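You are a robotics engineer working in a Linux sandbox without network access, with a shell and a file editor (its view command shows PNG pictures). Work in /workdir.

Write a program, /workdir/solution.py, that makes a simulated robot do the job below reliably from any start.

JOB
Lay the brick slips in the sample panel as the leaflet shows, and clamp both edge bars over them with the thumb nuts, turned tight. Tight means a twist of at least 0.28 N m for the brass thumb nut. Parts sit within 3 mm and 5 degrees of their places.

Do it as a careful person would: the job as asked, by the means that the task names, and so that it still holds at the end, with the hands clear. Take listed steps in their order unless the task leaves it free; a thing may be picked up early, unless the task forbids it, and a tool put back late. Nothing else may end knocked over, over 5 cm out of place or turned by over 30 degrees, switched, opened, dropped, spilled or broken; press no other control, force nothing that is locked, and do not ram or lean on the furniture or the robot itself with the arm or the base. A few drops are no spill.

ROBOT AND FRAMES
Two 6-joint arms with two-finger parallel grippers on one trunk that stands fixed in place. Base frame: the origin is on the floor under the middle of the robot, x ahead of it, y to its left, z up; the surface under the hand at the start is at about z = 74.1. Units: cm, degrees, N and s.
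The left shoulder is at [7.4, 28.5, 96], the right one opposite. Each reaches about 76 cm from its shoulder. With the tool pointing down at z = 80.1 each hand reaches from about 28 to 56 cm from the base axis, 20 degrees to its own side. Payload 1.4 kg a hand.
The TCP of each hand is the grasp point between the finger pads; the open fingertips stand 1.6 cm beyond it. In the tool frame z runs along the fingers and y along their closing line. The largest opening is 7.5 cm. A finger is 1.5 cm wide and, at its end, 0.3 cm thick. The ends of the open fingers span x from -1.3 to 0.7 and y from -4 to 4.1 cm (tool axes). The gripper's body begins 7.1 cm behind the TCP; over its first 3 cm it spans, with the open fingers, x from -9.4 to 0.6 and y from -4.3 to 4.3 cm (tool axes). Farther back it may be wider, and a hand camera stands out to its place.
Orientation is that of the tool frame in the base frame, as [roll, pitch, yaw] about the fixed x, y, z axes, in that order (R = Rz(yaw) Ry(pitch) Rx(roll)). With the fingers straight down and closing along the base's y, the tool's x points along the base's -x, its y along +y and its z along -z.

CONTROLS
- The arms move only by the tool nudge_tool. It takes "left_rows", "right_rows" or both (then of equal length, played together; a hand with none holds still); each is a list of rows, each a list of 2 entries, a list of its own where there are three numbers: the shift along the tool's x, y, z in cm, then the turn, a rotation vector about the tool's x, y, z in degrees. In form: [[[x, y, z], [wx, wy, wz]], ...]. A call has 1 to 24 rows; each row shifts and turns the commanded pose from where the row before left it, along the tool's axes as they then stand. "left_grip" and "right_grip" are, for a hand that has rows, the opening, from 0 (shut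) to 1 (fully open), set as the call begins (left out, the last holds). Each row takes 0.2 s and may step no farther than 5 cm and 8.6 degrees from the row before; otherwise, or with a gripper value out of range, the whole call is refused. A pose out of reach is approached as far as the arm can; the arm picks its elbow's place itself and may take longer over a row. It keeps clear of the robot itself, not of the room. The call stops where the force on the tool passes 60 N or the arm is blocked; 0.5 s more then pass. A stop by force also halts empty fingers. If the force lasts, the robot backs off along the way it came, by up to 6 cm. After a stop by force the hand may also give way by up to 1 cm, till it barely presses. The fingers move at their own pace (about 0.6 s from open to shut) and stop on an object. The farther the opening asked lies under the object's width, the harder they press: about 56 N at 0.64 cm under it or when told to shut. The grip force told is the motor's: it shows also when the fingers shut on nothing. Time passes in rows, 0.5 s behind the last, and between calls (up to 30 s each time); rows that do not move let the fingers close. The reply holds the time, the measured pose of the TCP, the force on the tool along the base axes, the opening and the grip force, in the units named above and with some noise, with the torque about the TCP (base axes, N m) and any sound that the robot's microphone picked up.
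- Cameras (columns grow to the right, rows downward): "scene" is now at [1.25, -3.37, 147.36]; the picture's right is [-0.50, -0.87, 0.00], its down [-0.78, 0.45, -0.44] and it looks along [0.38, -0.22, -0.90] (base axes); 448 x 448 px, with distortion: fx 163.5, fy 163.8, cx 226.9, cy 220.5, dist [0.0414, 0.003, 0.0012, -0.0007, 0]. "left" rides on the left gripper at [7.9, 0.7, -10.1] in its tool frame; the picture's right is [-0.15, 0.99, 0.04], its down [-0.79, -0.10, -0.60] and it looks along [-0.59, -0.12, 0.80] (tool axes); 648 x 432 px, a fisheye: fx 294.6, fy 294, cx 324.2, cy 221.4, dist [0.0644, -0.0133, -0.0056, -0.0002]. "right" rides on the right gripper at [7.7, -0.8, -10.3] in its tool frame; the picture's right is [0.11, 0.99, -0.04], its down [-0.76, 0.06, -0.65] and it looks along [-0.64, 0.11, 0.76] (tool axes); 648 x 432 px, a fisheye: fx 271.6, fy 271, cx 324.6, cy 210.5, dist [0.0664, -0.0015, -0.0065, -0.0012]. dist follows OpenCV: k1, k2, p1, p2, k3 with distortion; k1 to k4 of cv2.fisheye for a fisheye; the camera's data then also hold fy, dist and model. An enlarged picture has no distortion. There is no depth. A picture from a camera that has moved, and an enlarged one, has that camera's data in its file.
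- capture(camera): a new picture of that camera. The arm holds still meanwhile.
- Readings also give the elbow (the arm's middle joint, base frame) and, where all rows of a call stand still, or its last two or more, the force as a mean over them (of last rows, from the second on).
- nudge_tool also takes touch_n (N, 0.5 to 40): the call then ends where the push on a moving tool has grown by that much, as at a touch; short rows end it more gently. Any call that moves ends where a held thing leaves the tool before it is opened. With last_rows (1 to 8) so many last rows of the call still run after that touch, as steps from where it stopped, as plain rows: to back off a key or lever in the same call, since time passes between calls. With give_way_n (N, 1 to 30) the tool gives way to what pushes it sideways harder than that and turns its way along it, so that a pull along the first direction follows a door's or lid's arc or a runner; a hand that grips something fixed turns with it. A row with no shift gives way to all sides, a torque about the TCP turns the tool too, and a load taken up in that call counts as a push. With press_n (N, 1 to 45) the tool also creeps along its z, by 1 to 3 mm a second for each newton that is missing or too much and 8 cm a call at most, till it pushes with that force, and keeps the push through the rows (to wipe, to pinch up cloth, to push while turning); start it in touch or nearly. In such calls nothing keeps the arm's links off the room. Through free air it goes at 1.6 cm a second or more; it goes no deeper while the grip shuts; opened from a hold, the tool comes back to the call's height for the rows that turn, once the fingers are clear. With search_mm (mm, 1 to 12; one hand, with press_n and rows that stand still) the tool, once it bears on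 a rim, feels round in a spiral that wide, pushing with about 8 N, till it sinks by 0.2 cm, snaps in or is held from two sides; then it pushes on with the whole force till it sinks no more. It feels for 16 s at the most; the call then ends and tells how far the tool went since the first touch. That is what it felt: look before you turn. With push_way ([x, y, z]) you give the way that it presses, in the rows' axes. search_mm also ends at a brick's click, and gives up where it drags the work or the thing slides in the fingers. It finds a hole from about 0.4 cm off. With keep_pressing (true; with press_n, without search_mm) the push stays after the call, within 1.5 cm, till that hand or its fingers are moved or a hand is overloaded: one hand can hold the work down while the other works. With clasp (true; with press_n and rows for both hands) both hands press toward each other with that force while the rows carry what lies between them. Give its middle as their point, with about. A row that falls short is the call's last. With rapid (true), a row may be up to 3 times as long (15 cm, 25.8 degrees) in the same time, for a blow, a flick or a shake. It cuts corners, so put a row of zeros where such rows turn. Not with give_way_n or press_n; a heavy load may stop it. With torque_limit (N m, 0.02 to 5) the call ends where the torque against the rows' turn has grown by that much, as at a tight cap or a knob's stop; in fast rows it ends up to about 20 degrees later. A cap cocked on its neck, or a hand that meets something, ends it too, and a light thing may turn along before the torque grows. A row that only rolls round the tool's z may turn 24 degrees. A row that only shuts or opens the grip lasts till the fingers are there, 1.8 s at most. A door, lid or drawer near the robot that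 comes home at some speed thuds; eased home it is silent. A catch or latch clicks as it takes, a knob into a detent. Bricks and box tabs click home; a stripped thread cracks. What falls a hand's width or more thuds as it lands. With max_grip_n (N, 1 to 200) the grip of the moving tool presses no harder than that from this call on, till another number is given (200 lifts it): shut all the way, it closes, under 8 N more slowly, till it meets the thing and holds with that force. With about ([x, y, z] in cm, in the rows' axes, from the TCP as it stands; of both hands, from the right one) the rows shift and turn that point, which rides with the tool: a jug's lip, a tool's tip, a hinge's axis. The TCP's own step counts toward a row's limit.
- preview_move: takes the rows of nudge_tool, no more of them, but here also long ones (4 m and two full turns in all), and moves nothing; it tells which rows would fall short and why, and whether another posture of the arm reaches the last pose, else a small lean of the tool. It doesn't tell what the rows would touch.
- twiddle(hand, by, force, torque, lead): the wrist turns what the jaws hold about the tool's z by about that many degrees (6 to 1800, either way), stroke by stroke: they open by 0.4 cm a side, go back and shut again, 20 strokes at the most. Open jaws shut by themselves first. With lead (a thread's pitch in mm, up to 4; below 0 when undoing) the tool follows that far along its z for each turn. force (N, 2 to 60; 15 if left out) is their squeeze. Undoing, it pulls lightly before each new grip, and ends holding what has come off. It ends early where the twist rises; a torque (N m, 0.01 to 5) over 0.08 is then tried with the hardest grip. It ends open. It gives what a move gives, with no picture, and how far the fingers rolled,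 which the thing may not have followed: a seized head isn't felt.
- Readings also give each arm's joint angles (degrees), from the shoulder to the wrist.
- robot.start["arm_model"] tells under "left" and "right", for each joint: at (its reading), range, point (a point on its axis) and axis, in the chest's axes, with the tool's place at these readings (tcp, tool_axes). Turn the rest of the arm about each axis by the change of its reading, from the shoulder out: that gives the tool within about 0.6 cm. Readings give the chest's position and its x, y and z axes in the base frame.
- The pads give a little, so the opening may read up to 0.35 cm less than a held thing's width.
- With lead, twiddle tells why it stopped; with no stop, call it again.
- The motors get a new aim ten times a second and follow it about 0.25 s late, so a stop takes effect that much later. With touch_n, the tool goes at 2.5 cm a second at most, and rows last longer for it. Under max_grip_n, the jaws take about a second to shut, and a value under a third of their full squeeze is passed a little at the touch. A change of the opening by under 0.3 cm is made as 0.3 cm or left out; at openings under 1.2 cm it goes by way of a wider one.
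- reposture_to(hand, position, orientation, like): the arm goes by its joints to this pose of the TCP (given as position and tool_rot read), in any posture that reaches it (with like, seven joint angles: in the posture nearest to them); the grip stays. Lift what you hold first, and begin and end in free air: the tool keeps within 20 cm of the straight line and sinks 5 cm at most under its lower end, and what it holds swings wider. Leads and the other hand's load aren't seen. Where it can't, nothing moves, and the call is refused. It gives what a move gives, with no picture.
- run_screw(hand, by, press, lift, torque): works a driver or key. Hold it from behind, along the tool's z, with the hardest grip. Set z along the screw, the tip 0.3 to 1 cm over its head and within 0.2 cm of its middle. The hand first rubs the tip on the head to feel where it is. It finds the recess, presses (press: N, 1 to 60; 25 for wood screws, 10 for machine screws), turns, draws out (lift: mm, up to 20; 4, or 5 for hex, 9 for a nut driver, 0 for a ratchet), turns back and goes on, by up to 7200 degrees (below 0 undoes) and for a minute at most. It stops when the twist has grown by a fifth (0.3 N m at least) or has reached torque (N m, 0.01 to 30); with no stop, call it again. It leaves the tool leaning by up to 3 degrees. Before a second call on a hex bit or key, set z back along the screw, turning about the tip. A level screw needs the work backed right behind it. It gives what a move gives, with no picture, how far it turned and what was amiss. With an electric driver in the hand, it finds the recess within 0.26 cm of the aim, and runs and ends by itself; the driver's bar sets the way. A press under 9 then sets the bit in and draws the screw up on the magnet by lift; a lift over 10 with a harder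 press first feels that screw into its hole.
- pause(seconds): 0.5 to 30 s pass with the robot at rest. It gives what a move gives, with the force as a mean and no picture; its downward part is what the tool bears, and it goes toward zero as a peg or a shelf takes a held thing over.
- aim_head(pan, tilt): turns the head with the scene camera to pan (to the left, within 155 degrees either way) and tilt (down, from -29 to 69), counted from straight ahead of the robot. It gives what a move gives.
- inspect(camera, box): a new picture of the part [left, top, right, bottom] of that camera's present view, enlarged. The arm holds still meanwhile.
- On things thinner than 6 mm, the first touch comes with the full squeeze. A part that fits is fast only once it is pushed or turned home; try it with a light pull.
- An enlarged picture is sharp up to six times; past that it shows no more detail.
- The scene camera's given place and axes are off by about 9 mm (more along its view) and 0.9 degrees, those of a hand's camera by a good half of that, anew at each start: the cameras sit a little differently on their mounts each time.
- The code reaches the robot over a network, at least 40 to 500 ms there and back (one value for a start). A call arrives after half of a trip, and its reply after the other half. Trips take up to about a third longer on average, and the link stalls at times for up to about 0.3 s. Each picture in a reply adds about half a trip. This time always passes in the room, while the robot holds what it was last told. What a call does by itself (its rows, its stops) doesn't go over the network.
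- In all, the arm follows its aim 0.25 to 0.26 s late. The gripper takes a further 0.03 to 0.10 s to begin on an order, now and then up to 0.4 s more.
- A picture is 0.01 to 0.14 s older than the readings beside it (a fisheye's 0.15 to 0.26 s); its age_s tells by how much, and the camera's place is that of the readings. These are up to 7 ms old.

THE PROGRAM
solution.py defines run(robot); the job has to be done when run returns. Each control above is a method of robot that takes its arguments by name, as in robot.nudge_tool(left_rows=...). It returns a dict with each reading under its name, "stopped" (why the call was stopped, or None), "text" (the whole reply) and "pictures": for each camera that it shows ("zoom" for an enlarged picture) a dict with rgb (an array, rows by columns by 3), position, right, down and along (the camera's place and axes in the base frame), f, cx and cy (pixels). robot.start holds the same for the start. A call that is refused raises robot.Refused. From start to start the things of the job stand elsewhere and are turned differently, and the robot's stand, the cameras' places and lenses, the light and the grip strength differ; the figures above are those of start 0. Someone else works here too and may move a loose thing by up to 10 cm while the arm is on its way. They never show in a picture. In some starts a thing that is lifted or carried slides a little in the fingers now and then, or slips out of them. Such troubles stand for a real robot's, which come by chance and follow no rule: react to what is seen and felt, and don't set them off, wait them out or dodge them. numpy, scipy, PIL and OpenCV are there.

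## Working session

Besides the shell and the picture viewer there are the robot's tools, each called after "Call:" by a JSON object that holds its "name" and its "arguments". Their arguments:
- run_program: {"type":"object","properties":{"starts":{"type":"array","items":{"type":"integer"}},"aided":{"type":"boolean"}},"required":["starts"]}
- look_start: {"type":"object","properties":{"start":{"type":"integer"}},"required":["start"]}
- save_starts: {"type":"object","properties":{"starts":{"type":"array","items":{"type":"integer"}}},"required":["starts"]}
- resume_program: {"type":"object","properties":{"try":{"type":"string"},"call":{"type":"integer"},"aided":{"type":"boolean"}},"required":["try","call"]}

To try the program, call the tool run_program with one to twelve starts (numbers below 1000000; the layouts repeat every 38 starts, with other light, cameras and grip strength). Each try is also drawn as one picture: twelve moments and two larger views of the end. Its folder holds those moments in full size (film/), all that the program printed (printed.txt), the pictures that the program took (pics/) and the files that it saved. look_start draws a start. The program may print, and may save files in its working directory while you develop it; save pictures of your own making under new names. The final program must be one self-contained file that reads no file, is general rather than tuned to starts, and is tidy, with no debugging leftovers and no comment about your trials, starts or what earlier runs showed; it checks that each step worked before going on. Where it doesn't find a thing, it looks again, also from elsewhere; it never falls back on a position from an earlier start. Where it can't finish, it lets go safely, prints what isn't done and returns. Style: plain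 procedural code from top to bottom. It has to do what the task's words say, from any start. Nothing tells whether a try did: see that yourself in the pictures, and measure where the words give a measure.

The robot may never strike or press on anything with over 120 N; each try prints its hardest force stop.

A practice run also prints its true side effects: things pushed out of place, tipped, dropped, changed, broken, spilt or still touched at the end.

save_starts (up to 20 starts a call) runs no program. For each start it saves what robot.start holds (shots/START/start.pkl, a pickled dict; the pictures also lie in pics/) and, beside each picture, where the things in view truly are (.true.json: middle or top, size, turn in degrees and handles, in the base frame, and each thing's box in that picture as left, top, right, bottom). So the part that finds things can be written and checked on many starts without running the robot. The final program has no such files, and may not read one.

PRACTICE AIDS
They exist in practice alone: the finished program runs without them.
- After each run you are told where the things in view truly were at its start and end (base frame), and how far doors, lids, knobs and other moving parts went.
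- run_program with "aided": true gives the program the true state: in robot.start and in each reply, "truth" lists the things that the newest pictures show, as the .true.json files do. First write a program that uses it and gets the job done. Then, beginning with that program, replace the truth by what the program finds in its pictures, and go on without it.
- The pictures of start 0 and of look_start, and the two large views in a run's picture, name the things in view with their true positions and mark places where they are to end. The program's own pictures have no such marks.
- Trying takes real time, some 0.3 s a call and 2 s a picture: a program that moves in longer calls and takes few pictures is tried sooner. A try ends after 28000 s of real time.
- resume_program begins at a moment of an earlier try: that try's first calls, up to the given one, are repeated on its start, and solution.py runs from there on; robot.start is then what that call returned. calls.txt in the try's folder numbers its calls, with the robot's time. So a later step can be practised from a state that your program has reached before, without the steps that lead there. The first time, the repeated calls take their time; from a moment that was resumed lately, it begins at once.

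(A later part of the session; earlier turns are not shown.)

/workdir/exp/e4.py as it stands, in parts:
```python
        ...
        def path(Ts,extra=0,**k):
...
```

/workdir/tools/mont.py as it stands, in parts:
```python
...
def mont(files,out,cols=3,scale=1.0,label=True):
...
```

```bash
cd /workdir; cat src/g_main.py; echo ------; cat dev/hooks.py; echo ------; cat exp/x0.py; echo -----; cat exp/a1.py; echo -----; cat tools/mk.sh tools/ed.py tools/lg.sh tools/truth.py tools/mont.py
```

```text
# ---------------------------------------------------------------- the job

def open_seats(kind):
    return [seat for seat in range(len(SEATS)) if SEATS[seat][0] == kind and seat not in world["seated"]]


def park_all(robot, but=None):
    for hand in SIDE:
        if hand != but:
            park(robot, hand)


def advance(robot, kind, random):
    """Makes the best next move with a part of this kind."""
    parts = [part for part in world["parts"] if part["kind"] == kind]
    if not parts:
        raise Trouble(f"no loose {kind} is in sight")
    cost, hand, grip, seat, target, part = min((plan_move(part, open_seats(kind), random) + (part,) for part in parts), key=lambda plan: plan[0])
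    if cost < np.inf:
        map_obstacles(part)
        park_all(robot, but=hand)
        pick_up(robot, hand, part, grip)
        if seat is None:
            set_down(robot, hand, target)
        elif kind == "thumb nut":
            screw_on(robot, hand, seat)
        else:
            seat_load(robot, hand, seat, target)
        return
    cost, hand, press, shift, part = min((plan_slide(part, random) + (part,) for part in parts), key=lambda plan: plan[0])
    if cost == np.inf:
        raise Trouble(f"no {kind} can be reached")
    map_obstacles(part)
    park_all(robot, but=hand)
    slide(robot, hand, part, press, shift)


def gauge(robot, random):
    """Measures the kit's scale by shutting the fingers on the slip that is easiest to reach."""
    choices = [(np.inf,)]
    for part in world["parts"]:
        if part["kind"].endswith("slip"):
            map_obstacles(part)
            grips, poor = grips_for(part["kind"])
            for hand in SIDE:
                cost = poor + grip_strain(hand, part["pose"] @ grips, opening_for(part["kind"])) + random(len(grips))
                choices.append((cost.min() + random(1)[0] + (part["kind"] == "half slip"), hand, part, grips[cost.argmin()]))
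    cost, *choice = min(choices, key=lambda choice: choice[0])
    if cost == np.inf:
        raise Trouble("no slip can be reached")
    hand, part, grip = choice
    map_obstacles(part)
    grasp(robot, hand, part, grip)
    width = arms[hand]["opening"] + PAD_GIVE
    open_and_leave(robot, hand, width + 1)
    park(robot, hand)
    return width / SIZE[part["kind"]][1]


def free_hand(robot, hand):
    """After a failed step: puts down what the hand holds, and raises it."""
    arm = arms[hand]
    map_obstacles()
    if arm["load"] and arm["opening"] > 0.5:
        kind, grip = arm["load"]["kind"], inv(arm["load"]["pose"])
        spots = free_spots(kind)
        cost = grip_strain(hand, spots @ grip, opening_for(kind)) + 0.05 * length(spots[:, :3, 3] - hand_pose(hand)[:3, 3])
        if not np.isfinite(cost).any():
            raise Trouble(f"there is no room to put the {kind} down")
        set_down(robot, hand, spots[cost.argmin()])
    arm["load"] = None
    move(robot, hand, lifted(hand_pose(hand)))


def run(robot):
    for hand in SIDE:
        arms[hand] = {"push": np.zeros(3), "drag": np.zeros(6), "errors": np.zeros(len(ERROR_SPREAD)), "play": BASE_PLAY, "load": None}
        note(hand, robot.start)
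        arms[hand].update(aim=arms[hand]["read"], mount=inv(arms[hand]["read"]) @ prepared(robot.start["pictures"][hand])["camera"])
    world.clear()
    world.update({"scale": 1.0, "table height": 74.1, "parts": [], "seated": {}, "slack": set(), "clutter": np.zeros(MAP_SHAPE)})
    map_obstacles()
    park_all(robot)
    robot.aim_head(pan=0, tilt=60)
    survey(robot)
    for hand in SIDE:
        show_panel(robot, hand)
        solve_errors(hand)
    world["scale"] = gauge(robot, np.zeros)
    survey(robot)
    for hand in SIDE:
        solve_errors(hand)
    generator, failures = np.random.default_rng(0), 0
    for kind in dict.fromkeys(kind for kind, _, _ in SEATS):
        while open_seats(kind) and failures < 6:
            try:
                advance(robot, kind, lambda count: generator.uniform(0, min(failures, 3), count))
            except Trouble as trouble:
                failures += 1
                print(trouble)
                for hand in SIDE:
                    free_hand(robot, hand)
                park_all(robot)
                survey(robot)
    map_obstacles()
    park_all(robot)
------

# ======== development hooks (never part of the final file)
import pickle, sys, time, os
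np.set_printoptions(suppress=True, precision=2, linewidth=170)
_LOG = open('out.txt', 'w'); _FITS = []; _N = [0]; _LAST = {}
def log(*a):
    print('[%d t%.0f]' % (_N[0], _LAST.get('t', 0)), *a, file=_LOG); _LOG.flush()
class Spy:
    def __init__(s, r): s.r = r; s.start = r.start; s.Refused = r.Refused
    def __getattr__(s, n):
        def f(**k):
            rep = getattr(s.r, n)(**k); _N[0] += 1
            for key in ('t', 'truth'):
                if key in rep: _LAST[key] = rep[key]
            if 't' in rep: _LAST['rep'] = rep
            if rep.get('stopped'): log('STOP', n, rep['stopped'])
            for key in rep:
                if 'sound' in key or 'heard' in key or 'reach' in key: log('SOUND', key, rep[key])
            if n == 'inspect' and k['camera'] == 'scene':
                p = dict(rep['pictures']['zoom']); p['rgb'] = cv2.imencode('.png', p['rgb'])[1]
                pickle.dump(dict(n=_N[0], box=k['box'], pic=p, truth=rep.get('truth')), open('scene.pkl', 'ab'))
            return rep
        return f
def overlay(picture, T, model, text='', guess=None):
    im = picture['rgb'][..., ::-1].copy(); im[picture['usable'] == 0] //= 2
    for TT, col in ((guess, (255, 80, 0)), (T, (0, 200, 0))):
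        if TT is None: continue
        E = model(apply(inv(TT), picture['camera'][:3, 3]))
        for p in project(picture, apply(TT, E[:, :3])):
            if np.abs(p).max() < 2000: cv2.circle(im, (int(p[0] * 16), int(p[1] * 16)), 12 if TT is T else 6, col, -1, cv2.LINE_AA, 4)
    cv2.putText(im, text, (100, im.shape[0] - 10), 0, .6, (0, 255, 255), 2)
    return im
_fit = fit
def fit(picture, guess, model, spread, pivot=(0, 0, 0), tint=None):
    T, s = _fit(picture, guess, model, spread, pivot, tint)
    who = sys._getframe(1).f_code.co_name; loc = sys._getframe(1).f_locals
    if picture.get('model') == 'fisheye':
        meta = {k: v for k, v in picture.items() if k not in ('rgb', 'channels', 'usable')}
        pickle.dump(dict(i=len(_FITS), who=who, up=sys._getframe(2).f_code.co_name, meta=meta, key=picture['rgb'][100:300:20, 200:400:20].tobytes(), usable=cv2.imencode('.png', picture['usable'])[1],
                         guess=guess, spread=spread, pivot=pivot, T=T, s=s, kind=loc.get('kind'), loose=loc.get('loose'), scale=world['scale'], seated=dict(world['seated'])), open('cases.pkl', 'ab'))
    if picture.get('model') == 'fisheye':
        d = gap(pose(pivot), inv(guess) @ T @ pose(pivot))
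        log('   fit#%d' % len(_FITS), who, '%.2f' % s, d)
        _FITS.append(0)
        pickle.dump(cv2.imencode('.jpg', overlay(picture, T, model, '#%d %s %.2f' % (len(_FITS) - 1, who, s)), [1, 85])[1], open('fits.pkl', 'ab'))
    return T, s
NAMES = {'yellow brick slip': 'yellow slip', 'red brick slip': 'red slip', 'brown half slip': 'half slip', 'edge bar': 'edge bar', 'brass thumb nut': 'thumb nut'}
def tpose(t): return pose(t['centre'][:2] + [t['foot_top_z'][0]], (0, 0, t['yaw'] + (90 if t['name'] == 'edge bar' else 0)))
def true_world(tr):
    tr = list({(t['name'], tuple(t['centre'])): t for t in tr if 'centre' in t}.values())
    pan = [t for t in tr if t['name'] == 'sample panel'][0]
    _LAST['pan'] = pan; world['panel'] = tpose(pan); world['table height'] = world['panel'][2, 3]; world.setdefault('scale', pan['size'][0] / 45.2); world.setdefault('seated', {})
    world['parts'] = [dict(kind=NAMES[t['name']], pose=tpose(t)) for t in tr if t['name'] in NAMES and t['foot_top_z'][0] < table_height() + .5]
    H = np.zeros(MAP_SHAPE); P = np.concatenate([map_points(), H[..., None]], -1)
    for t in tr:
        if t['name'] not in NAMES and t is not pan:
            q = np.abs(apply(inv(tpose(t)), P)); s = np.array(t['size']); ins = (q[..., 0] < s[0] / 2) & (q[..., 1] < s[1] / 2)
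            H = np.maximum(H, ins * s[2] * ((1 - q[..., 1] / (s[1] / 2)) if 'leaflet' in t['name'] else 1))
    world['clutter'] = H; world['table'] = P[..., 0] > 17
def true_off(kind, t):
    for x in _LAST.get('truth') or []:
        if x['name'] == 'sample panel': _LAST['pan'] = x
    c = [x for x in _LAST.get('truth') or [] if NAMES.get(x['name']) == kind]
    if not c or 'pan' not in _LAST: return None
    return min([np.r_[apply(inv(tpose(_LAST['pan'])), x['centre']) - t[:3, 3] - (0, 0, size_of(kind)[2] / 2), x['tilt']] for x in c], key=lambda v: length(v[:3]))
def _wrap(name, after):
    f = globals()[name]
    def g(*a, **k):
        n = _N[0]
        try: r = f(*a, **k)
        except Trouble as e: log('TROUBLE in', name, e); raise
        after(r, _N[0] - n, *a, **k); return r
    globals()[name] = g
_wrap('settle', lambda r, n, robot, h, goal, *a, **k: n and log('  settle', r, n, gap(hand_pose(h), goal)))
_wrap('move', lambda r, n, robot, h, goal, **k: log('  move', gap(hand_pose(h), goal), 'lead', gap(arms[h]['read'], arms[h]['aim'])[:3], _LAST['rep'][h + '_force']))
_wrap('line_up', lambda r, n, robot, h, p, t, *a: log('  lined', n, gap(t, inv(r) @ hand_pose(h) @ arms[h]['load']['pose']), 'true', true_off(arms[h]['load']['kind'], t)))
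_wrap('pick_up', lambda r, n, robot, h, part, grip: log('PICKED', h, part['kind'], n, 'vs plan', gap(np.eye(4), grip @ arms[h]['load']['pose']), 'open', arms[h]['opening'], size_of(part['kind'])[1]))
_wrap('seat_load', lambda r, n, robot, h, seat, t: log('SEATED', h, seat, n, gap(t, world['seated'][seat]) if seat in world['seated'] else None, 'true', true_off(SEATS[seat][0], t)))
_wrap('swing', lambda r, n, robot, h, nut, turns, op, **k: log('  swing', r, n, '%.0f' % turns[-1], gap(round_nut(h, nut, turns[-1]), hand_pose(h)), 'Tz', arms[h]['twist'], arms[h]['opening'], _LAST['rep'][h + '_force']))
_wrap('start_nut', lambda r, n, robot, h, seat, turns: log('STARTED', h, seat, n, turns[0], turns[-1], 'true', true_off('thumb nut', seat_pose(seat))))
_wrap('screw_on', lambda r, n, robot, h, seat: log('SCREWED', h, seat, n))
_wrap('slide', lambda r, n, robot, h, part, press, shift: log('SLID', h, part['kind'], n, shift, part['pose'][:2, 3]))
_wrap('set_down', lambda r, n, robot, h, spot: log('SETDOWN', h, n, spot[:2, 3]))
_wrap('travel', lambda r, n, robot, h, goal, *a: log('  travel', h, n, goal[:3, 3], arms[h]['joints'].round()))
_wrap('solve_errors', lambda r, n, h: log('CALIBRATED', h, '%.3f' % world['scale'], 'play %.2f' % arms[h]['play'], arms[h]['errors'].round(1)))
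_wrap('sight_seated', lambda r, n, robot, h, kind, p, t, d: r[2] and log('PERCHED', gap(t, r[1]), 'true', true_off(kind, t)))
_adv = advance
def advance(robot, kind, random):
    pickle.dump((_N[0], {k: v for k, v in world.items() if k not in ('heights', 'heights with margin', 'room', 'views')}, {h: {k: v for k, v in a.items() if k != 'sights'} for h, a in arms.items()}), gzip.open('states.pkl.gz', 'ab'))
    log('ADVANCE', kind)
    return _adv(robot, kind, random)
import gzip
------
def tiles(robot):
    tr=[];p=robot.start['pictures'].get('scene',dict(cx=226,cy=221,f=163))
    for k in (-1,0,1):
        u,v,w=p['cx']+p['f']*(.2+.72*k),p['cy']+.07*p['f'],.42*p['f']
        tr+=robot.inspect(camera='scene',box=[int(u-w),int(v-w),min(448,int(u+w)),int(v+w)])['truth']
    return tr
def begin(robot):
    for hand in SIDE:
        arms[hand]={'push':np.zeros(3),'drag':np.zeros(6),'errors':np.zeros(len(ERROR_SPREAD))}
        note(hand,robot.start);arms[hand]['aim']=arms[hand]['read']
        arms[hand]['mount']=inv(arms[hand]['read'])@prepared(robot.start['pictures'][hand])['camera']
    true_world(robot.start['truth']);map_obstacles()
    for hand in SIDE: park(robot,hand)
    robot.aim_head(pan=0,tilt=60)
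    true_world(tiles(robot)+robot.start['truth']);k=world['scale'];world['scale']*=1.015
    t=time.process_time();calibrate(robot);log('scale',k,world['scale'],time.process_time()-t)
    for h in SIDE: log(h,arms[h]['errors'],arms[h]['mount'][:3,3])
def where(kind,near):
    c=[t for t in _LAST['truth'] if NAMES.get(t['name'])==kind]
    t=min(c,key=lambda t:length(np.array(t['centre'])-near));return t['centre'],t['yaw'],t['tilt']
-----

def survey(robot):
    first='panel' not in world
    tr=tiles(robot)
    if first: tr+=robot.inspect(camera='scene',box=[195,80,335,220])['truth']
    true_world(tr+(robot.start['truth'] if first else []))
    if first: world['scale']*=1.015
_run=run
def run(robot): _run(Spy(robot))
-----
#!/bin/bash
# mk.sh exp [state.pkl]
cd /workdir; cat src/[a-g]_*.py dev/hooks.py exp/x0.py $1 > solution.py
if [ -n "$2" ]; then python3 -c "
import zlib,base64,sys
print('\nimport zlib,base64\nSTATE=zlib.decompress(base64.b64decode(%r))'%base64.b64encode(zlib.compress(open('$2','rb').read())))" >> solution.py; fi
cd /tmp; python3 -c "exec(open('/workdir/solution.py').read())"
import re
def sub(f,a,b,n=1):
    s=open(f).read();assert a in s,(f,a);open(f,'w').write(s.replace(a,b,n))
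def subfn(f,name,new):
    s=open(f).read()
    i=s.index('\ndef %s('%name)+1;m=re.search(r'\n\n\n',s[i:]);j=i+m.start() if m else len(s)
    open(f,'w').write(s[:i]+new.strip('\n')+s[j:] if new else s[:i]+s[j+3:])
A,B,C,D,E,F,G=['/workdir/src/'+n+'.py' for n in 'a_geom b_vision c_survey d_plan e_arm f_skills g_main'.split()]
#!/bin/bash
awk -F'[][ ]' -v a=$2 -v b=$3 '$2>=a && $2<=b' /workdir/runs/$1/out.txt | cut -c1-${4:-135}
import json,glob
def truth(s):
    T={}
    for c in ('scene','left','right'):
        for t in json.load(open(f'/workdir/shots/{s}/pics/000_{c}.true.json'))['things']:
            T[(t['name'],tuple(t.get('centre',t.get('top'))))]=t
    return list(T.values())
import sys,cv2,numpy as np
def mont(files,out,cols=3,scale=1.0,label=True):
    ims=[cv2.imread(f) if isinstance(f,str) else f for f in files]
    ims=[cv2.resize(i,None,fx=scale,fy=scale,interpolation=cv2.INTER_CUBIC if scale>1 else cv2.INTER_AREA) for i in ims]
    H=max(i.shape[0] for i in ims);W=max(i.shape[1] for i in ims)
    rows=(len(ims)+cols-1)//cols
    M=np.zeros((rows*H,cols*W,3),np.uint8)
    for k,i in enumerate(ims):
        M[k//cols*H:k//cols*H+i.shape[0],k%cols*W:k%cols*W+i.shape[1]]=i
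        if label and isinstance(files[k],str): cv2.putText(M,files[k].split('/')[-1][:-4],(k%cols*W+3,k//cols*H+12),0,0.45,(0,0,255),1)
    cv2.imwrite(out,M)
if __name__=='__main__':
    mont(sys.argv[4:],sys.argv[1],int(sys.argv[2]),float(sys.argv[3]))
```

```bash
cd /workdir; cat > tools/sc.py <<'EOF'
import pickle,cv2,numpy as np,glob
def loadall(p):
    out=[];f=open(p,'rb')
    while 1:
        try: out.append(pickle.load(f))
        except EOFError: return out
def scene(run):
    L=loadall(f'/workdir/runs/{run}/scene.pkl')
    for e in L: e['pic']['rgb']=cv2.imdecode(e['pic']['rgb'],1)
    return L
EOF
ls runs | tail -30; cat exp/d1.py; python3 -c "
import sys;sys.path.insert(0,'tools')
from sc import *;from mont import mont
ims=[scene(r.split('/')[-1])[3]['pic']['rgb'][...,::-1] for r in sorted(glob.glob('runs/034_*'))]
mont(ims,'/tmp/a.png',4,0.9)
"
```

```text
021_start3
022_start0
023_start5
024_start0
024_start3
025_start0
025_start3
026_start3
027_start0
028_start0
029_start0
030_start0
031_start0
032_start0
033_start2
033_start3
033_start7
033_start8
034_start10
034_start11
034_start12
034_start13
034_start14
034_start15
034_start16
034_start32
034_start33
034_start34
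034_start37
034_start9

def survey(robot):
    tiles(robot);robot.inspect(camera='scene',box=[190,70,340,220])
    raise KeyError
_run=run
def run(robot):
    try: _run(Spy(robot))
    except KeyError: pass
```

View /tmp/a.png

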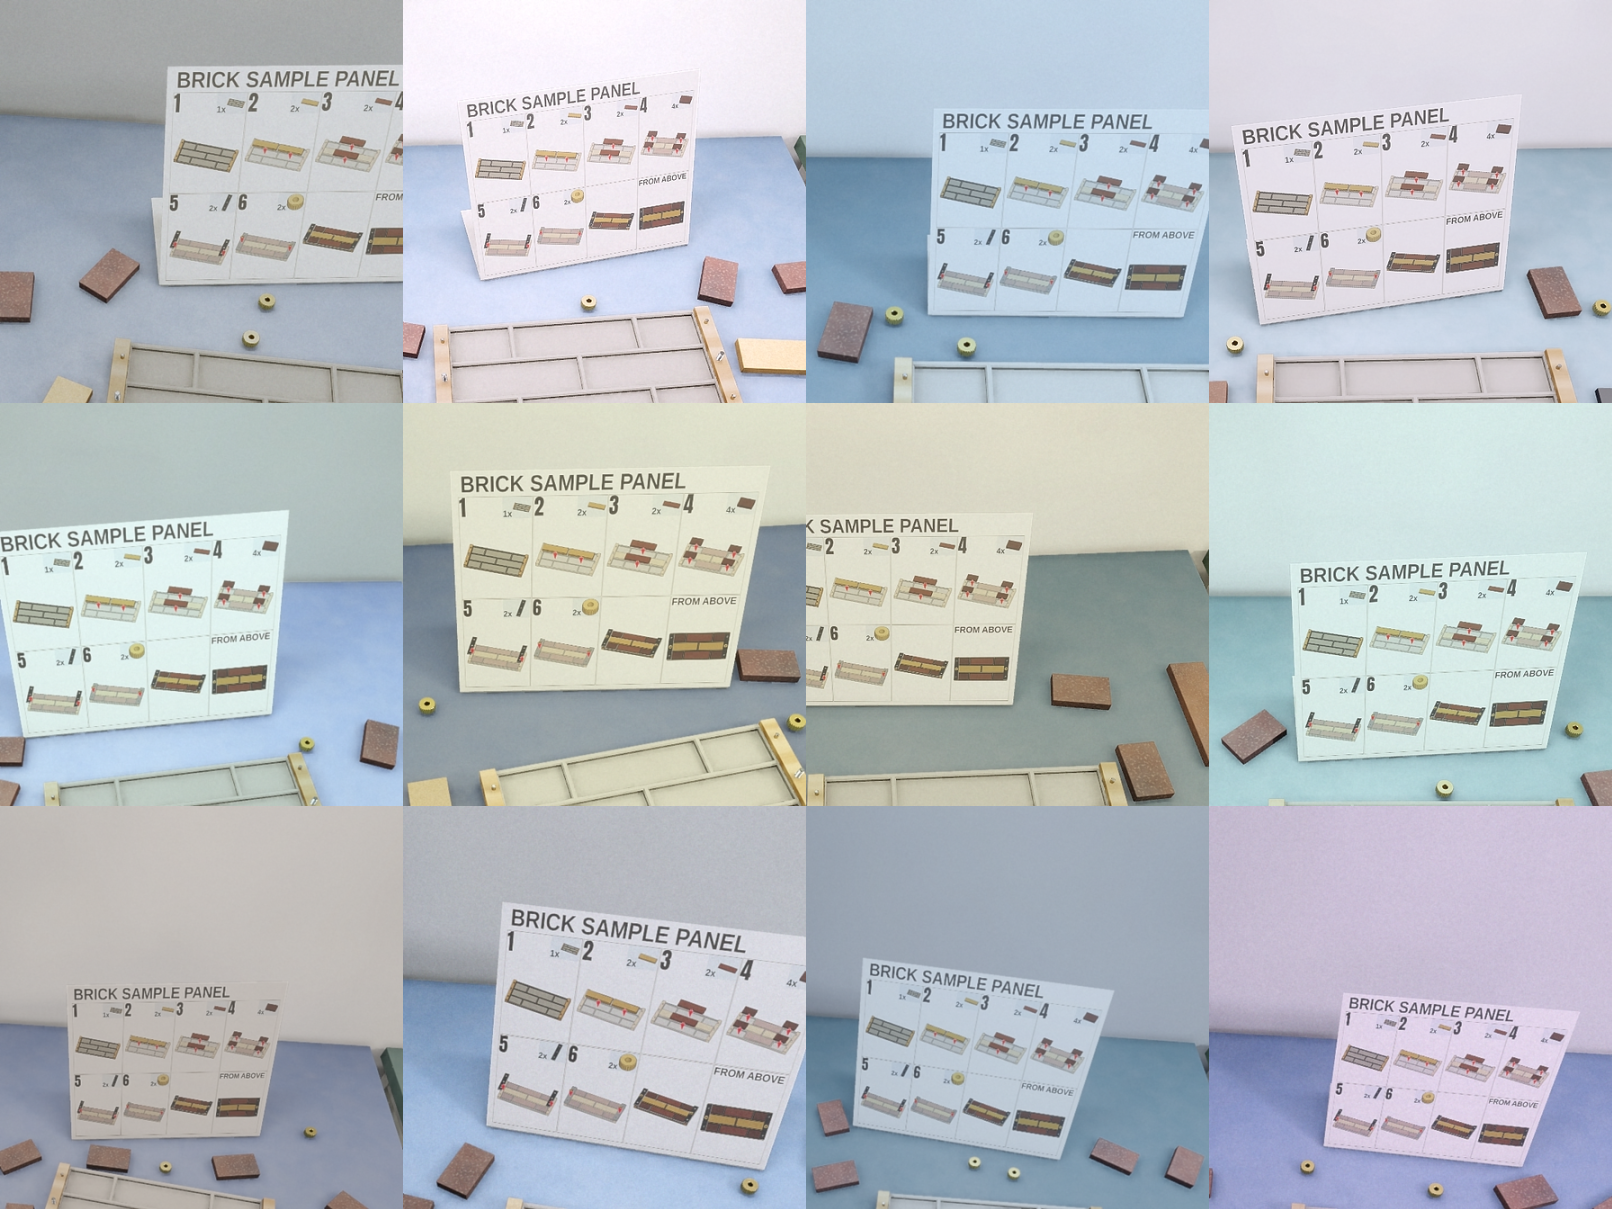

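Call:
{"name": "run_program", "arguments": {"starts": [17,18,19,20,22,23,24,25,26,27,28,29], "aided": true}}

```text
start 17: the program ran to its end; ended at 21 s after 9 calls; force stops 0; side effects: none; picture: runs/035_start17/film.png
truly, at the start (base frame, cm): sample panel middle [38.8, -12.5, 76.1], turned -84.0 degrees; yellow brick slip middle [19.5, 22.6, 74.6], turned 92.0 degrees; yellow brick slip middle [32.8, -44.6, 74.6], turned 3.0 degrees; red brick slip middle [32.7, 26.3, 74.6], turned 105.0 degrees; red brick slip middle [37.8, -54.5, 74.6], turned 9.0 degrees; brown half slip middle [57.2, 19.0, 74.6], turned 96.0 degrees; brown half slip middle [48.2, 30.9, 74.6], turned 152.0 degrees; brown half slip middle [59.4, -39.7, 74.6], turned 108.0 degrees; brown half slip middle [63.9, -52.6, 74.6], turned 173.0 degrees; edge bar middle [20.4, -6.0, 74.3], turned 8.0 degrees; edge bar middle [24.8, -28.5, 74.3], turned 3.0 degrees; brass thumb nut middle [54.2, -0.6, 74.6], turned 93.0 degrees; brass thumb nut middle [62.1, -28.8, 74.6], turned 109.0 degrees; leaflet middle [73.9, -11.0, 87.3], turned -86.0 degrees; fence nut middle [35.3, 49.5, 74.5], turned -94.0 degrees
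truly, at the end (base frame, cm): sample panel middle [38.8, -12.5, 76.1], turned -84.0 degrees; yellow brick slip middle [19.5, 22.6, 74.6], turned 92.0 degrees; yellow brick slip middle [32.8, -44.6, 74.6], turned 3.0 degrees; red brick slip middle [32.7, 26.3, 74.6], turned 105.0 degrees; red brick slip middle [37.8, -54.5, 74.6], turned 9.0 degrees; brown half slip middle [57.2, 19.0, 74.6], turned 96.0 degrees; brown half slip middle [48.2, 30.9, 74.6], turned 152.0 degrees; brown half slip middle [59.4, -39.7, 74.6], turned 108.0 degrees; brown half slip middle [63.9, -52.6, 74.6], turned 173.0 degrees; edge bar middle [20.4, -6.0, 74.3], turned 8.0 degrees; edge bar middle [24.8, -28.5, 74.3], turned 3.0 degrees; brass thumb nut middle [54.2, -0.6, 74.6], turned 93.0 degrees; brass thumb nut middle [62.1, -28.8, 74.6], turned 109.0 degrees; cross screwdriver middle [21.9, 58.8, 75.5], turned 124.0 degrees; fence nut middle [35.4, 55.3, 74.5], turned -84.0 degrees; fence nut middle [35.3, 49.5, 74.5], turned -94.0 degrees

start 18: the program ran to its end; ended at 18 s after 8 calls; force stops 0; side effects: none; picture: runs/035_start18/film.png
truly, at the start (base frame, cm): sample panel middle [41.4, -18.4, 76.8], turned -93.0 degrees; yellow brick slip middle [41.3, 18.5, 75.2], turned 9.0 degrees; yellow brick slip middle [30.6, -52.7, 75.2], turned 7.0 degrees; red brick slip middle [38.8, 31.8, 75.2], turned 158.0 degrees; red brick slip middle [43.4, -61.3, 75.2], turned 173.0 degrees; brown half slip middle [44.9, 10.0, 75.2], turned 172.0 degrees; brown half slip middle [57.0, 29.4, 75.2], turned -16.0 degrees; brown half slip middle [55.0, -49.6, 75.2], turned 18.0 degrees; brown half slip middle [64.3, -57.8, 75.2], turned 171.0 degrees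; edge bar middle [25.4, 2.2, 74.9], turned 0.0 degrees; edge bar middle [25.1, -23.7, 74.9], turned -6.0 degrees; brass thumb nut middle [55.8, -21.9, 75.2], turned 169.0 degrees; brass thumb nut middle [57.0, -7.4, 75.2], turned -145.0 degrees; fence nut middle [47.2, 44.6, 75.2], turned -94.0 degrees; fence nut middle [47.4, 51.1, 75.2], turned -84.0 degrees; handle knob middle [60.7, 49.2, 77.1], turned -54.0 degrees
truly, at the end (base frame, cm): sample panel middle [41.4, -18.4, 76.8], turned -93.0 degrees; yellow brick slip middle [41.3, 18.5, 75.2], turned 9.0 degrees; yellow brick slip middle [30.6, -52.7, 75.2], turned 7.0 degrees; red brick slip middle [38.8, 31.8, 75.2], turned 158.0 degrees; red brick slip middle [43.4, -61.3, 75.2], turned 173.0 degrees; brown half slip middle [44.9, 10.0, 75.2], turned 172.0 degrees; brown half slip middle [57.0, 29.4, 75.2], turned -16.0 degrees; brown half slip middle [55.0, -49.6, 75.2], turned 18.0 degrees; brown half slip middle [64.3, -57.8, 75.2], turned 171.0 degrees; edge bar middle [25.4, 2.2, 74.9], turned 0.0 degrees; edge bar middle [25.1, -23.7, 74.9], turned -6.0 degrees; brass thumb nut middle [55.8, -21.9, 75.2], turned 169.0 degrees; brass thumb nut middle [57.0, -7.4, 75.2], turned -145.0 degrees; cross screwdriver middle [34.0, 63.1, 75.9], turned 117.0 degrees

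start 19: the program ran to its end; ended at 20 s after 9 calls; force stops 0; side effects: none; picture: runs/035_start19/film.png
truly, at the start (base frame, cm): sample panel middle [42.9, -19.6, 76.1], turned -85.0 degrees; yellow brick slip middle [34.1, 24.0, 74.7], turned 146.0 degrees; yellow brick slip middle [42.2, -51.6, 74.7], turned 6.0 degrees; red brick slip middle [46.3, 10.5, 74.7], turned 171.0 degrees; red brick slip middle [29.2, -32.7, 74.7], turned -85.0 degrees; brown half slip middle [63.0, 12.4, 74.7], turned -156.0 degrees; brown half slip middle [52.9, 20.3, 74.7], turned 15.0 degrees; brown half slip middle [53.0, -65.0, 74.7], turned -2.0 degrees; brown half slip middle [61.4, -51.4, 74.7], turned 41.0 degrees; edge bar middle [28.0, -10.8, 74.5], turned 1.0 degrees; edge bar middle [45.2, -57.8, 74.5], turned 93.0 degrees; brass thumb nut middle [61.3, -22.8, 74.7], turned -118.0 degrees; brass thumb nut middle [64.0, -17.0, 74.7], turned 111.0 degrees
truly, at the end (base frame, cm): sample panel middle [42.9, -19.6, 76.1], turned -85.0 degrees; yellow brick slip middle [34.1, 24.0, 74.7], turned 146.0 degrees; yellow brick slip middle [42.2, -51.6, 74.7], turned 6.0 degrees; red brick slip middle [46.3, 10.5, 74.7], turned 171.0 degrees; red brick slip middle [29.2, -32.7, 74.7], turned -85.0 degrees; brown half slip middle [63.0, 12.4, 74.7], turned -156.0 degrees; brown half slip middle [52.9, 20.3, 74.7], turned 15.0 degrees; brown half slip middle [53.0, -65.0, 74.7], turned -2.0 degrees; brown half slip middle [61.4, -51.4, 74.7], turned 41.0 degrees; edge bar middle [28.0, -10.8, 74.5], turned 1.0 degrees; edge bar middle [45.2, -57.8, 74.5], turned 93.0 degrees; brass thumb nut middle [61.3, -22.8, 74.7], turned -118.0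 degrees; brass thumb nut middle [64.0, -17.0, 74.7], turned 111.0 degrees; cross screwdriver middle [25.5, 56.5, 75.4], turned 65.0 degrees

start 20: the program ran to its end; ended at 24 s after 9 calls; force stops 0; side effects: none; picture: runs/035_start20/film.png
truly, at the start (base frame, cm): sample panel middle [37.4, -19.4, 77.0], turned -87.0 degrees; yellow brick slip middle [35.2, 27.0, 75.6], turned -78.0 degrees; yellow brick slip middle [39.5, -48.6, 75.6], turned 4.0 degrees; red brick slip middle [28.9, 10.6, 75.6], turned 3.0 degrees; red brick slip middle [55.1, -33.8, 75.6], turned 88.0 degrees; brown half slip middle [63.3, 9.4, 75.6], turned -115.0 degrees; brown half slip middle [24.0, 22.0, 75.6], turned 117.0 degrees; brown half slip middle [54.6, -50.8, 75.6], turned 98.0 degrees; brown half slip middle [56.7, -61.1, 75.6], turned -89.0 degrees; edge bar middle [21.9, -8.9, 75.4], turned 4.0 degrees; edge bar middle [21.3, -35.2, 75.4], turned -7.0 degrees; brass thumb nut middle [53.5, -14.2, 75.6], turned 39.0 degrees; brass thumb nut middle [53.7, -8.7, 75.6], turned -8.0 degrees; leaflet middle [70.8, -23.2, 88.3], turned -93.0 degrees
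truly, at the end (base frame, cm): sample panel middle [37.4, -19.4, 77.0], turned -87.0 degrees; yellow brick slip middle [35.2, 27.0, 75.6], turned -78.0 degrees; yellow brick slip middle [39.5, -48.6, 75.6], turned 4.0 degrees; red brick slip middle [28.9, 10.6, 75.6], turned 3.0 degrees; red brick slip middle [55.1, -33.8, 75.6], turned 88.0 degrees; brown half slip middle [63.3, 9.4, 75.6], turned -115.0 degrees; brown half slip middle [24.0, 22.0, 75.6], turned 117.0 degrees; brown half slip middle [54.6, -50.8, 75.6], turned 98.0 degrees; brown half slip middle [56.7, -61.1, 75.6], turned -89.0 degrees; edge bar middle [21.9, -8.9, 75.4], turned 4.0 degrees; edge bar middle [21.3, -35.2, 75.4], turned -7.0 degrees; brass thumb nut middle [53.5, -14.2, 75.6], turned 39.0 degrees; brass thumb nut middle [53.7, -8.7, 75.6], turned -8.0 degrees; cross screwdriver middle [20.4, 50.9, 76.4], turned 91.0 degrees; fence nut middle [35.9, 49.3, 75.7], turned -128.0 degrees; fence nut middle [36.3, 43.7, 75.7], turned -49.0 degrees

start 22: the program ran to its end; ended at 16 s after 9 calls; force stops 0; side effects: none; picture: runs/035_start22/film.png
truly, at the start (base frame, cm): sample panel middle [47.3, -13.9, 75.7], turned -94.0 degrees; yellow brick slip middle [42.0, 22.9, 74.2], turned -5.0 degrees; yellow brick slip middle [35.7, -54.5, 74.2], turned 176.0 degrees; red brick slip middle [36.2, -44.6, 74.2], turned 172.0 degrees; red brick slip middle [43.1, 14.5, 74.2], turned 179.0 degrees; brown half slip middle [58.6, 31.2, 74.2], turned 108.0 degrees; brown half slip middle [39.0, 33.1, 74.2], turned 153.0 degrees; brown half slip middle [56.0, -44.0, 74.2], turned 80.0 degrees; brown half slip middle [63.5, -59.0, 74.2], turned -4.0 degrees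; edge bar middle [31.4, 0.0, 73.9], turned -1.0 degrees; edge bar middle [30.9, -22.7, 73.9], turned -6.0 degrees; brass thumb nut middle [60.4, 23.4, 74.2], turned 167.0 degrees; brass thumb nut middle [68.0, -43.7, 74.2], turned 103.0 degrees; cross screwdriver middle [46.5, 56.1, 74.9], turned 109.0 degrees; fence nut middle [56.1, 47.2, 74.1], turned -74.0 degrees; fence nut middle [57.2, 53.0, 74.1], turned -150.0 degrees
truly, at the end (base frame, cm): sample panel middle [47.3, -13.9, 75.7], turned -94.0 degrees; yellow brick slip middle [42.0, 22.9, 74.2], turned -5.0 degrees; yellow brick slip middle [35.7, -54.5, 74.2], turned 176.0 degrees; red brick slip middle [36.2, -44.6, 74.2], turned 172.0 degrees; red brick slip middle [43.1, 14.5, 74.2], turned 179.0 degrees; brown half slip middle [58.6, 31.2, 74.2], turned 108.0 degrees; brown half slip middle [39.0, 33.1, 74.2], turned 153.0 degrees; brown half slip middle [56.0, -44.0, 74.2], turned 80.0 degrees; brown half slip middle [63.5, -59.0, 74.2], turned -4.0 degrees; edge bar middle [31.4, 0.0, 73.9], turned -1.0 degrees; edge bar middle [30.9, -22.7, 73.9], turned -6.0 degrees; brass thumb nut middle [60.4, 23.4, 74.2], turned 167.0 degrees; brass thumb nut middle [68.0, -43.7, 74.2], turned 103.0 degrees

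start 23: the program ran to its end; ended at 17 s after 8 calls; force stops 0; side effects: none; picture: runs/035_start23/film.png
truly, at the start (base frame, cm): sample panel middle [39.4, -18.1, 76.9], turned -92.0 degrees; yellow brick slip middle [33.0, -59.4, 75.4], turned -178.0 degrees; yellow brick slip middle [30.4, -49.8, 75.4], turned 8.0 degrees; red brick slip middle [39.3, 13.1, 75.4], turned 6.0 degrees; red brick slip middle [36.0, 26.9, 75.4], turned -143.0 degrees; brown half slip middle [62.6, 16.4, 75.4], turned 33.0 degrees; brown half slip middle [63.3, 27.4, 75.4], turned 27.0 degrees; brown half slip middle [49.8, -49.0, 75.4], turned -155.0 degrees; brown half slip middle [58.6, -62.2, 75.4], turned -96.0 degrees; edge bar middle [23.5, -2.8, 75.1], turned 5.0 degrees; edge bar middle [23.2, -27.6, 75.1], turned -9.0 degrees; brass thumb nut middle [53.5, -27.3, 75.4], turned 58.0 degrees; brass thumb nut middle [54.9, -35.5, 75.4], turned 141.0 degrees
truly, at the end (base frame, cm): sample panel middle [39.4, -18.1, 76.9], turned -92.0 degrees; yellow brick slip middle [33.0, -59.4, 75.4], turned -178.0 degrees; yellow brick slip middle [30.4, -49.8, 75.4], turned 8.0 degrees; red brick slip middle [39.3, 13.1, 75.4], turned 6.0 degrees; red brick slip middle [36.0, 26.9, 75.4], turned -143.0 degrees; brown half slip middle [62.6, 16.4, 75.4], turned 33.0 degrees; brown half slip middle [63.3, 27.4, 75.4], turned 27.0 degrees; brown half slip middle [49.8, -49.0, 75.4], turned -155.0 degrees; brown half slip middle [58.6, -62.2, 75.4], turned -96.0 degrees; edge bar middle [23.5, -2.8, 75.1], turned 5.0 degrees; edge bar middle [23.2, -27.6, 75.1], turned -9.0 degrees; brass thumb nut middle [53.5, -27.3, 75.4], turned 58.0 degrees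; brass thumb nut middle [54.9, -35.5, 75.4], turned 141.0 degrees; cross screwdriver middle [31.8, 56.6, 76.2], turned 76.0 degrees

start 24: the program ran to its end; ended at 21 s after 9 calls; force stops 0; side effects: none; picture: runs/035_start24/film.png
truly, at the start (base frame, cm): sample panel middle [39.9, -27.8, 76.1], turned -96.0 degrees; yellow brick slip middle [37.2, 1.9, 74.6], turned 178.0 degrees; yellow brick slip middle [44.0, -57.0, 74.6], turned -7.0 degrees; red brick slip middle [49.6, 19.5, 74.6], turned 88.0 degrees; red brick slip middle [26.3, -66.0, 74.6], turned -15.0 degrees; brown half slip middle [59.5, 4.4, 74.6], turned -83.0 degrees; brown half slip middle [33.3, 14.3, 74.6], turned -106.0 degrees; brown half slip middle [64.3, -68.3, 74.6], turned -62.0 degrees; brown half slip middle [52.4, -69.1, 74.6], turned -172.0 degrees; edge bar middle [26.4, -12.8, 74.4], turned -5.0 degrees; edge bar middle [24.5, -35.3, 74.4], turned -8.0 degrees; brass thumb nut middle [58.4, -7.1, 74.6], turned 70.0 degrees; brass thumb nut middle [53.6, -35.9, 74.6], turned -74.0 degrees; leaflet middle [72.0, -25.6, 86.2], turned -92.0 degrees; fence nut middle [48.8, 34.6, 74.7], turned -37.0 degrees; cross screwdriver middle [33.7, 45.9, 75.4], turned 44.0 degrees
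truly, at the end (base frame, cm): sample panel middle [39.9, -27.8, 76.1], turned -96.0 degrees; yellow brick slip middle [37.2, 1.9, 74.6], turned 178.0 degrees; yellow brick slip middle [44.0, -57.0, 74.6], turned -7.0 degrees; red brick slip middle [49.6, 19.5, 74.6], turned 88.0 degrees; red brick slip middle [26.3, -66.0, 74.6], turned -15.0 degrees; brown half slip middle [59.5, 4.4, 74.6], turned -83.0 degrees; brown half slip middle [33.3, 14.3, 74.6], turned -106.0 degrees; brown half slip middle [64.3, -68.3, 74.6], turned -62.0 degrees; brown half slip middle [52.4, -69.1, 74.6], turned -172.0 degrees; edge bar middle [26.4, -12.8, 74.4], turned -5.0 degrees; edge bar middle [24.5, -35.3, 74.4], turned -8.0 degrees; brass thumb nut middle [58.4, -7.1, 74.6], turned 70.0 degrees; brass thumb nut middle [53.6, -35.9, 74.6], turned -74.0 degrees; cross screwdriver middle [33.7, 45.9, 75.4], turned 44.0 degrees

start 25: the program ran to its end; ended at 23 s after 9 calls; force stops 0; side effects: none; picture: runs/035_start25/film.png
truly, at the start (base frame, cm): sample panel middle [44.7, -20.5, 76.5], turned -93.0 degrees; yellow brick slip middle [38.3, 26.3, 74.9], turned 87.0 degrees; yellow brick slip middle [35.9, -50.3, 74.9], turned 3.0 degrees; red brick slip middle [40.6, 10.3, 74.9], turned -1.0 degrees; red brick slip middle [38.6, -62.7, 74.9], turned 1.0 degrees; brown half slip middle [67.2, 7.6, 74.9], turned 138.0 degrees; brown half slip middle [50.6, 27.6, 74.9], turned 114.0 degrees; brown half slip middle [63.7, -54.5, 74.9], turned -90.0 degrees; brown half slip middle [53.3, -53.2, 74.9], turned -169.0 degrees; edge bar middle [30.1, -5.1, 74.6], turned -2.0 degrees; edge bar middle [28.6, -32.7, 74.6], turned -4.0 degrees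; brass thumb nut middle [61.9, -7.6, 74.9], turned 124.0 degrees; brass thumb nut middle [59.3, -26.2, 74.9], turned 140.0 degrees
truly, at the end (base frame, cm): sample panel middle [44.7, -20.5, 76.5], turned -93.0 degrees; yellow brick slip middle [38.3, 26.3, 74.9], turned 87.0 degrees; yellow brick slip middle [35.9, -50.3, 74.9], turned 3.0 degrees; red brick slip middle [40.6, 10.3, 74.9], turned -1.0 degrees; red brick slip middle [38.6, -62.7, 74.9], turned 1.0 degrees; brown half slip middle [67.2, 7.6, 74.9], turned 138.0 degrees; brown half slip middle [50.6, 27.6, 74.9], turned 114.0 degrees; brown half slip middle [63.7, -54.5, 74.9], turned -90.0 degrees; brown half slip middle [53.3, -53.2, 74.9], turned -169.0 degrees; edge bar middle [30.1, -5.1, 74.6], turned -2.0 degrees; edge bar middle [28.6, -32.7, 74.6], turned -4.0 degrees; brass thumb nut middle [61.9, -7.6, 74.9], turned 124.0 degrees; brass thumb nut middle [59.3, -26.2, 74.9], turned 140.0 degrees; cross screwdriver middle [39.9, 59.2, 75.6], turned 38.0 degrees

start 26: the program crashed; ended at 21 s after 6 calls; force stops 0; side effects: none; picture: runs/035_start26/film.png
truly, at the start (base frame, cm): sample panel middle [45.9, -4.8, 76.8], turned -96.0 degrees; yellow brick slip middle [40.5, 44.6, 75.3], turned -121.0 degrees; yellow brick slip middle [47.5, 25.2, 75.3], turned 1.0 degrees; red brick slip middle [35.6, -33.4, 75.3], turned -5.0 degrees; red brick slip middle [40.3, -50.5, 75.3], turned -94.0 degrees; brown half slip middle [67.0, 23.6, 75.3], turned -165.0 degrees; brown half slip middle [56.1, 40.6, 75.3], turned -54.0 degrees; brown half slip middle [68.2, -37.7, 75.3], turned -166.0 degrees; brown half slip middle [55.1, -45.8, 75.3], turned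 0.0 degrees; edge bar middle [32.1, 13.4, 75.0], turned 0.0 degrees; edge bar middle [29.1, -16.2, 75.0], turned -6.0 degrees; brass thumb nut middle [61.2, -7.1, 75.3], turned 90.0 degrees; brass thumb nut middle [74.2, -42.5, 75.3], turned -53.0 degrees
truly, at the end (base frame, cm): sample panel middle [45.9, -4.8, 76.8], turned -96.0 degrees; yellow brick slip middle [40.5, 44.6, 75.3], turned -121.0 degrees; yellow brick slip middle [47.5, 25.2, 75.3], turned 1.0 degrees; red brick slip middle [35.6, -33.4, 75.3], turned -5.0 degrees; red brick slip middle [40.3, -50.5, 75.3], turned -94.0 degrees; brown half slip middle [67.0, 23.6, 75.3], turned -165.0 degrees; brown half slip middle [56.1, 40.6, 75.3], turned -54.0 degrees; brown half slip middle [68.2, -37.7, 75.3], turned -166.0 degrees; brown half slip middle [55.1, -45.8, 75.3], turned 0.0 degrees; edge bar middle [32.1, 13.4, 75.0], turned 0.0 degrees; edge bar middle [29.1, -16.2, 75.0], turned -6.0 degrees; brass thumb nut middle [61.2, -7.1, 75.3], turned 90.0 degrees; brass thumb nut middle [74.2, -42.5, 75.3], turned -53.0 degrees
Traceback (most recent call last):
  File "solution.py", line 1410, in run
    try: _run(Spy(robot))
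         ~~~~^^^^^^^^^^^^
  File "solution.py", line 1270, in run
    survey(robot)
    ~~~~~~^^^^^^^
  File "solution.py", line 1406, in survey
    tiles(robot);robot.inspect(camera='scene',box=[190,70,340,220])
    ~~~~~^^^^^^^
  File "solution.py", line 1388, in tiles
    tr+=robot.inspect(camera='scene',box=[int(u-w),int(v-w),min(448,int(u+w)),int(v+w)])['truth']
        ~~~~~~~~~~~~~^^^^^^^^^^^^^^^^^^^^^^^^^^^^^^^^^^^^^^^^^^^^^^^^^^^^^^^^^^^^^^^^^^^
  File "solution.py", line 1303, in f
    rep = getattr(s.r, n)(**k); _N[0] += 1
Refused: -3 is not a number from 0 to 448

start 27: the program ran to its end; ended at 18 s after 9 calls; force stops 0; side effects: none; picture: runs/035_start27/film.png
truly, at the start (base frame, cm): sample panel middle [38.6, -20.0, 77.2], turned -91.0 degrees; yellow brick slip middle [29.2, 24.3, 75.7], turned -87.0 degrees; yellow brick slip middle [28.6, -52.7, 75.7], turned 3.0 degrees; red brick slip middle [32.0, 9.5, 75.7], turned 4.0 degrees; red brick slip middle [30.6, -64.0, 75.7], turned -5.0 degrees; brown half slip middle [50.8, 27.5, 75.7], turned -159.0 degrees; brown half slip middle [48.9, 15.2, 75.7], turned -149.0 degrees; brown half slip middle [56.9, -47.0, 75.7], turned -46.0 degrees; brown half slip middle [54.9, -58.5, 75.7], turned 15.0 degrees; edge bar middle [23.2, -7.4, 75.5], turned 1.0 degrees; edge bar middle [21.4, -31.7, 75.5], turned -5.0 degrees; brass thumb nut middle [54.1, 6.7, 75.7], turned 130.0 degrees; brass thumb nut middle [44.6, -47.7, 75.7], turned 138.0 degrees; leaflet middle [62.7, -18.7, 88.0], turned -91.0 degrees
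truly, at the end (base frame, cm): sample panel middle [38.6, -20.0, 77.2], turned -91.0 degrees; yellow brick slip middle [29.2, 24.3, 75.7], turned -87.0 degrees; yellow brick slip middle [28.6, -52.7, 75.7], turned 3.0 degrees; red brick slip middle [32.0, 9.5, 75.7], turned 4.0 degrees; red brick slip middle [30.6, -64.0, 75.7], turned -5.0 degrees; brown half slip middle [50.8, 27.5, 75.7], turned -159.0 degrees; brown half slip middle [48.9, 15.2, 75.7], turned -149.0 degrees; brown half slip middle [56.9, -47.0, 75.7], turned -46.0 degrees; brown half slip middle [54.9, -58.5, 75.7], turned 15.0 degrees; edge bar middle [23.2, -7.4, 75.5], turned 1.0 degrees; edge bar middle [21.4, -31.7, 75.5], turned -5.0 degrees; brass thumb nut middle [54.1, 6.7, 75.7], turned 130.0 degrees; brass thumb nut middle [44.6, -47.7, 75.7], turned 138.0 degrees; cross screwdriver middle [30.8, 57.3, 76.4], turned 119.0 degrees

start 28: the program ran to its end; ended at 17 s after 8 calls; force stops 0; side effects: none; picture: runs/035_start28/film.png
truly, at the start (base frame, cm): sample panel middle [38.6, -23.7, 76.7], turned -83.0 degrees; yellow brick slip middle [21.6, 24.2, 75.1], turned 71.0 degrees; yellow brick slip middle [33.7, -54.1, 75.1], turned 4.0 degrees; red brick slip middle [27.7, 5.7, 75.1], turned 4.0 degrees; red brick slip middle [37.7, -64.1, 75.1], turned 23.0 degrees; brown half slip middle [60.4, 4.4, 75.1], turned 47.0 degrees; brown half slip middle [43.3, 29.2, 75.1], turned -42.0 degrees; brown half slip middle [58.6, -49.2, 75.1], turned -172.0 degrees; brown half slip middle [58.8, -64.7, 75.1], turned 38.0 degrees; edge bar middle [22.0, -13.4, 74.9], turned 6.0 degrees; edge bar middle [25.4, -36.8, 74.9], turned 8.0 degrees; brass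 thumb nut middle [58.7, -23.1, 75.2], turned 22.0 degrees; brass thumb nut middle [58.6, -34.5, 75.2], turned -128.0 degrees; fence nut middle [35.3, 37.7, 75.1], turned -79.0 degrees; handle knob middle [46.7, 39.7, 76.8], turned -72.0 degrees
truly, at the end (base frame, cm): sample panel middle [38.6, -23.7, 76.7], turned -83.0 degrees; yellow brick slip middle [21.6, 24.2, 75.1], turned 71.0 degrees; yellow brick slip middle [33.7, -54.1, 75.1], turned 4.0 degrees; red brick slip middle [27.7, 5.7, 75.1], turned 4.0 degrees; red brick slip middle [37.7, -64.1, 75.1], turned 23.0 degrees; brown half slip middle [60.4, 4.4, 75.1], turned 47.0 degrees; brown half slip middle [43.3, 29.2, 75.1], turned -42.0 degrees; brown half slip middle [58.6, -49.2, 75.1], turned -172.0 degrees; brown half slip middle [58.8, -64.7, 75.1], turned 38.0 degrees; edge bar middle [22.0, -13.4, 74.9], turned 6.0 degrees; edge bar middle [25.4, -36.8, 74.9], turned 8.0 degrees; brass thumb nut middle [58.7, -23.1, 75.2], turned 22.0 degrees; brass thumb nut middle [58.6, -34.5, 75.2], turned -128.0 degrees; cross screwdriver middle [20.6, 46.2, 75.8], turned 44.0 degrees; fence nut middle [32.8, 45.1, 75.1], turned -120.0 degrees; jig fence middle [37.1, 55.0, 76.4], turned -83.0 degrees

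start 29: the program ran to its end; ended at 18 s after 8 calls; force stops 0; side effects: none; picture: runs/035_start29/film.png
truly, at the start (base frame, cm): sample panel middle [46.6, -13.2, 75.7], turned -90.0 degrees; yellow brick slip middle [38.8, 32.8, 74.4], turned -110.0 degrees; yellow brick slip middle [41.1, -44.1, 74.4], turned 17.0 degrees; red brick slip middle [47.8, 16.1, 74.4], turned 9.0 degrees; red brick slip middle [42.4, -59.7, 74.4], turned -76.0 degrees; brown half slip middle [63.9, 22.0, 74.4], turned 105.0 degrees; brown half slip middle [58.2, 34.8, 74.4], turned -104.0 degrees; brown half slip middle [65.2, -43.3, 74.4], turned 24.0 degrees; brown half slip middle [69.2, -52.2, 74.4], turned -97.0 degrees; edge bar middle [30.7, -1.1, 74.1], turned -1.0 degrees; edge bar middle [32.2, -22.9, 74.1], turned 5.0 degrees; brass thumb nut middle [64.8, -18.7, 74.4], turned 165.0 degrees; brass thumb nut middle [61.1, -13.7, 74.4], turned 62.0 degrees
truly, at the end (base frame, cm): sample panel middle [46.6, -13.2, 75.7], turned -90.0 degrees; yellow brick slip middle [38.8, 32.8, 74.4], turned -110.0 degrees; yellow brick slip middle [41.1, -44.1, 74.4], turned 17.0 degrees; red brick slip middle [47.8, 16.1, 74.4], turned 9.0 degrees; red brick slip middle [42.4, -59.7, 74.4], turned -76.0 degrees; brown half slip middle [63.9, 22.0, 74.4], turned 105.0 degrees; brown half slip middle [58.2, 34.8, 74.4], turned -104.0 degrees; brown half slip middle [65.2, -43.3, 74.4], turned 24.0 degrees; brown half slip middle [69.2, -52.2, 74.4], turned -97.0 degrees; edge bar middle [30.7, -1.1, 74.1], turned -1.0 degrees; edge bar middle [32.2, -22.9, 74.1], turned 5.0 degrees; brass thumb nut middle [64.8, -18.7, 74.4], turned 165.0 degrees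; brass thumb nut middle [61.1, -13.7, 74.4], turned 62.0 degrees; cross screwdriver middle [27.6, 57.9, 75.3], turned 84.0 degrees
```

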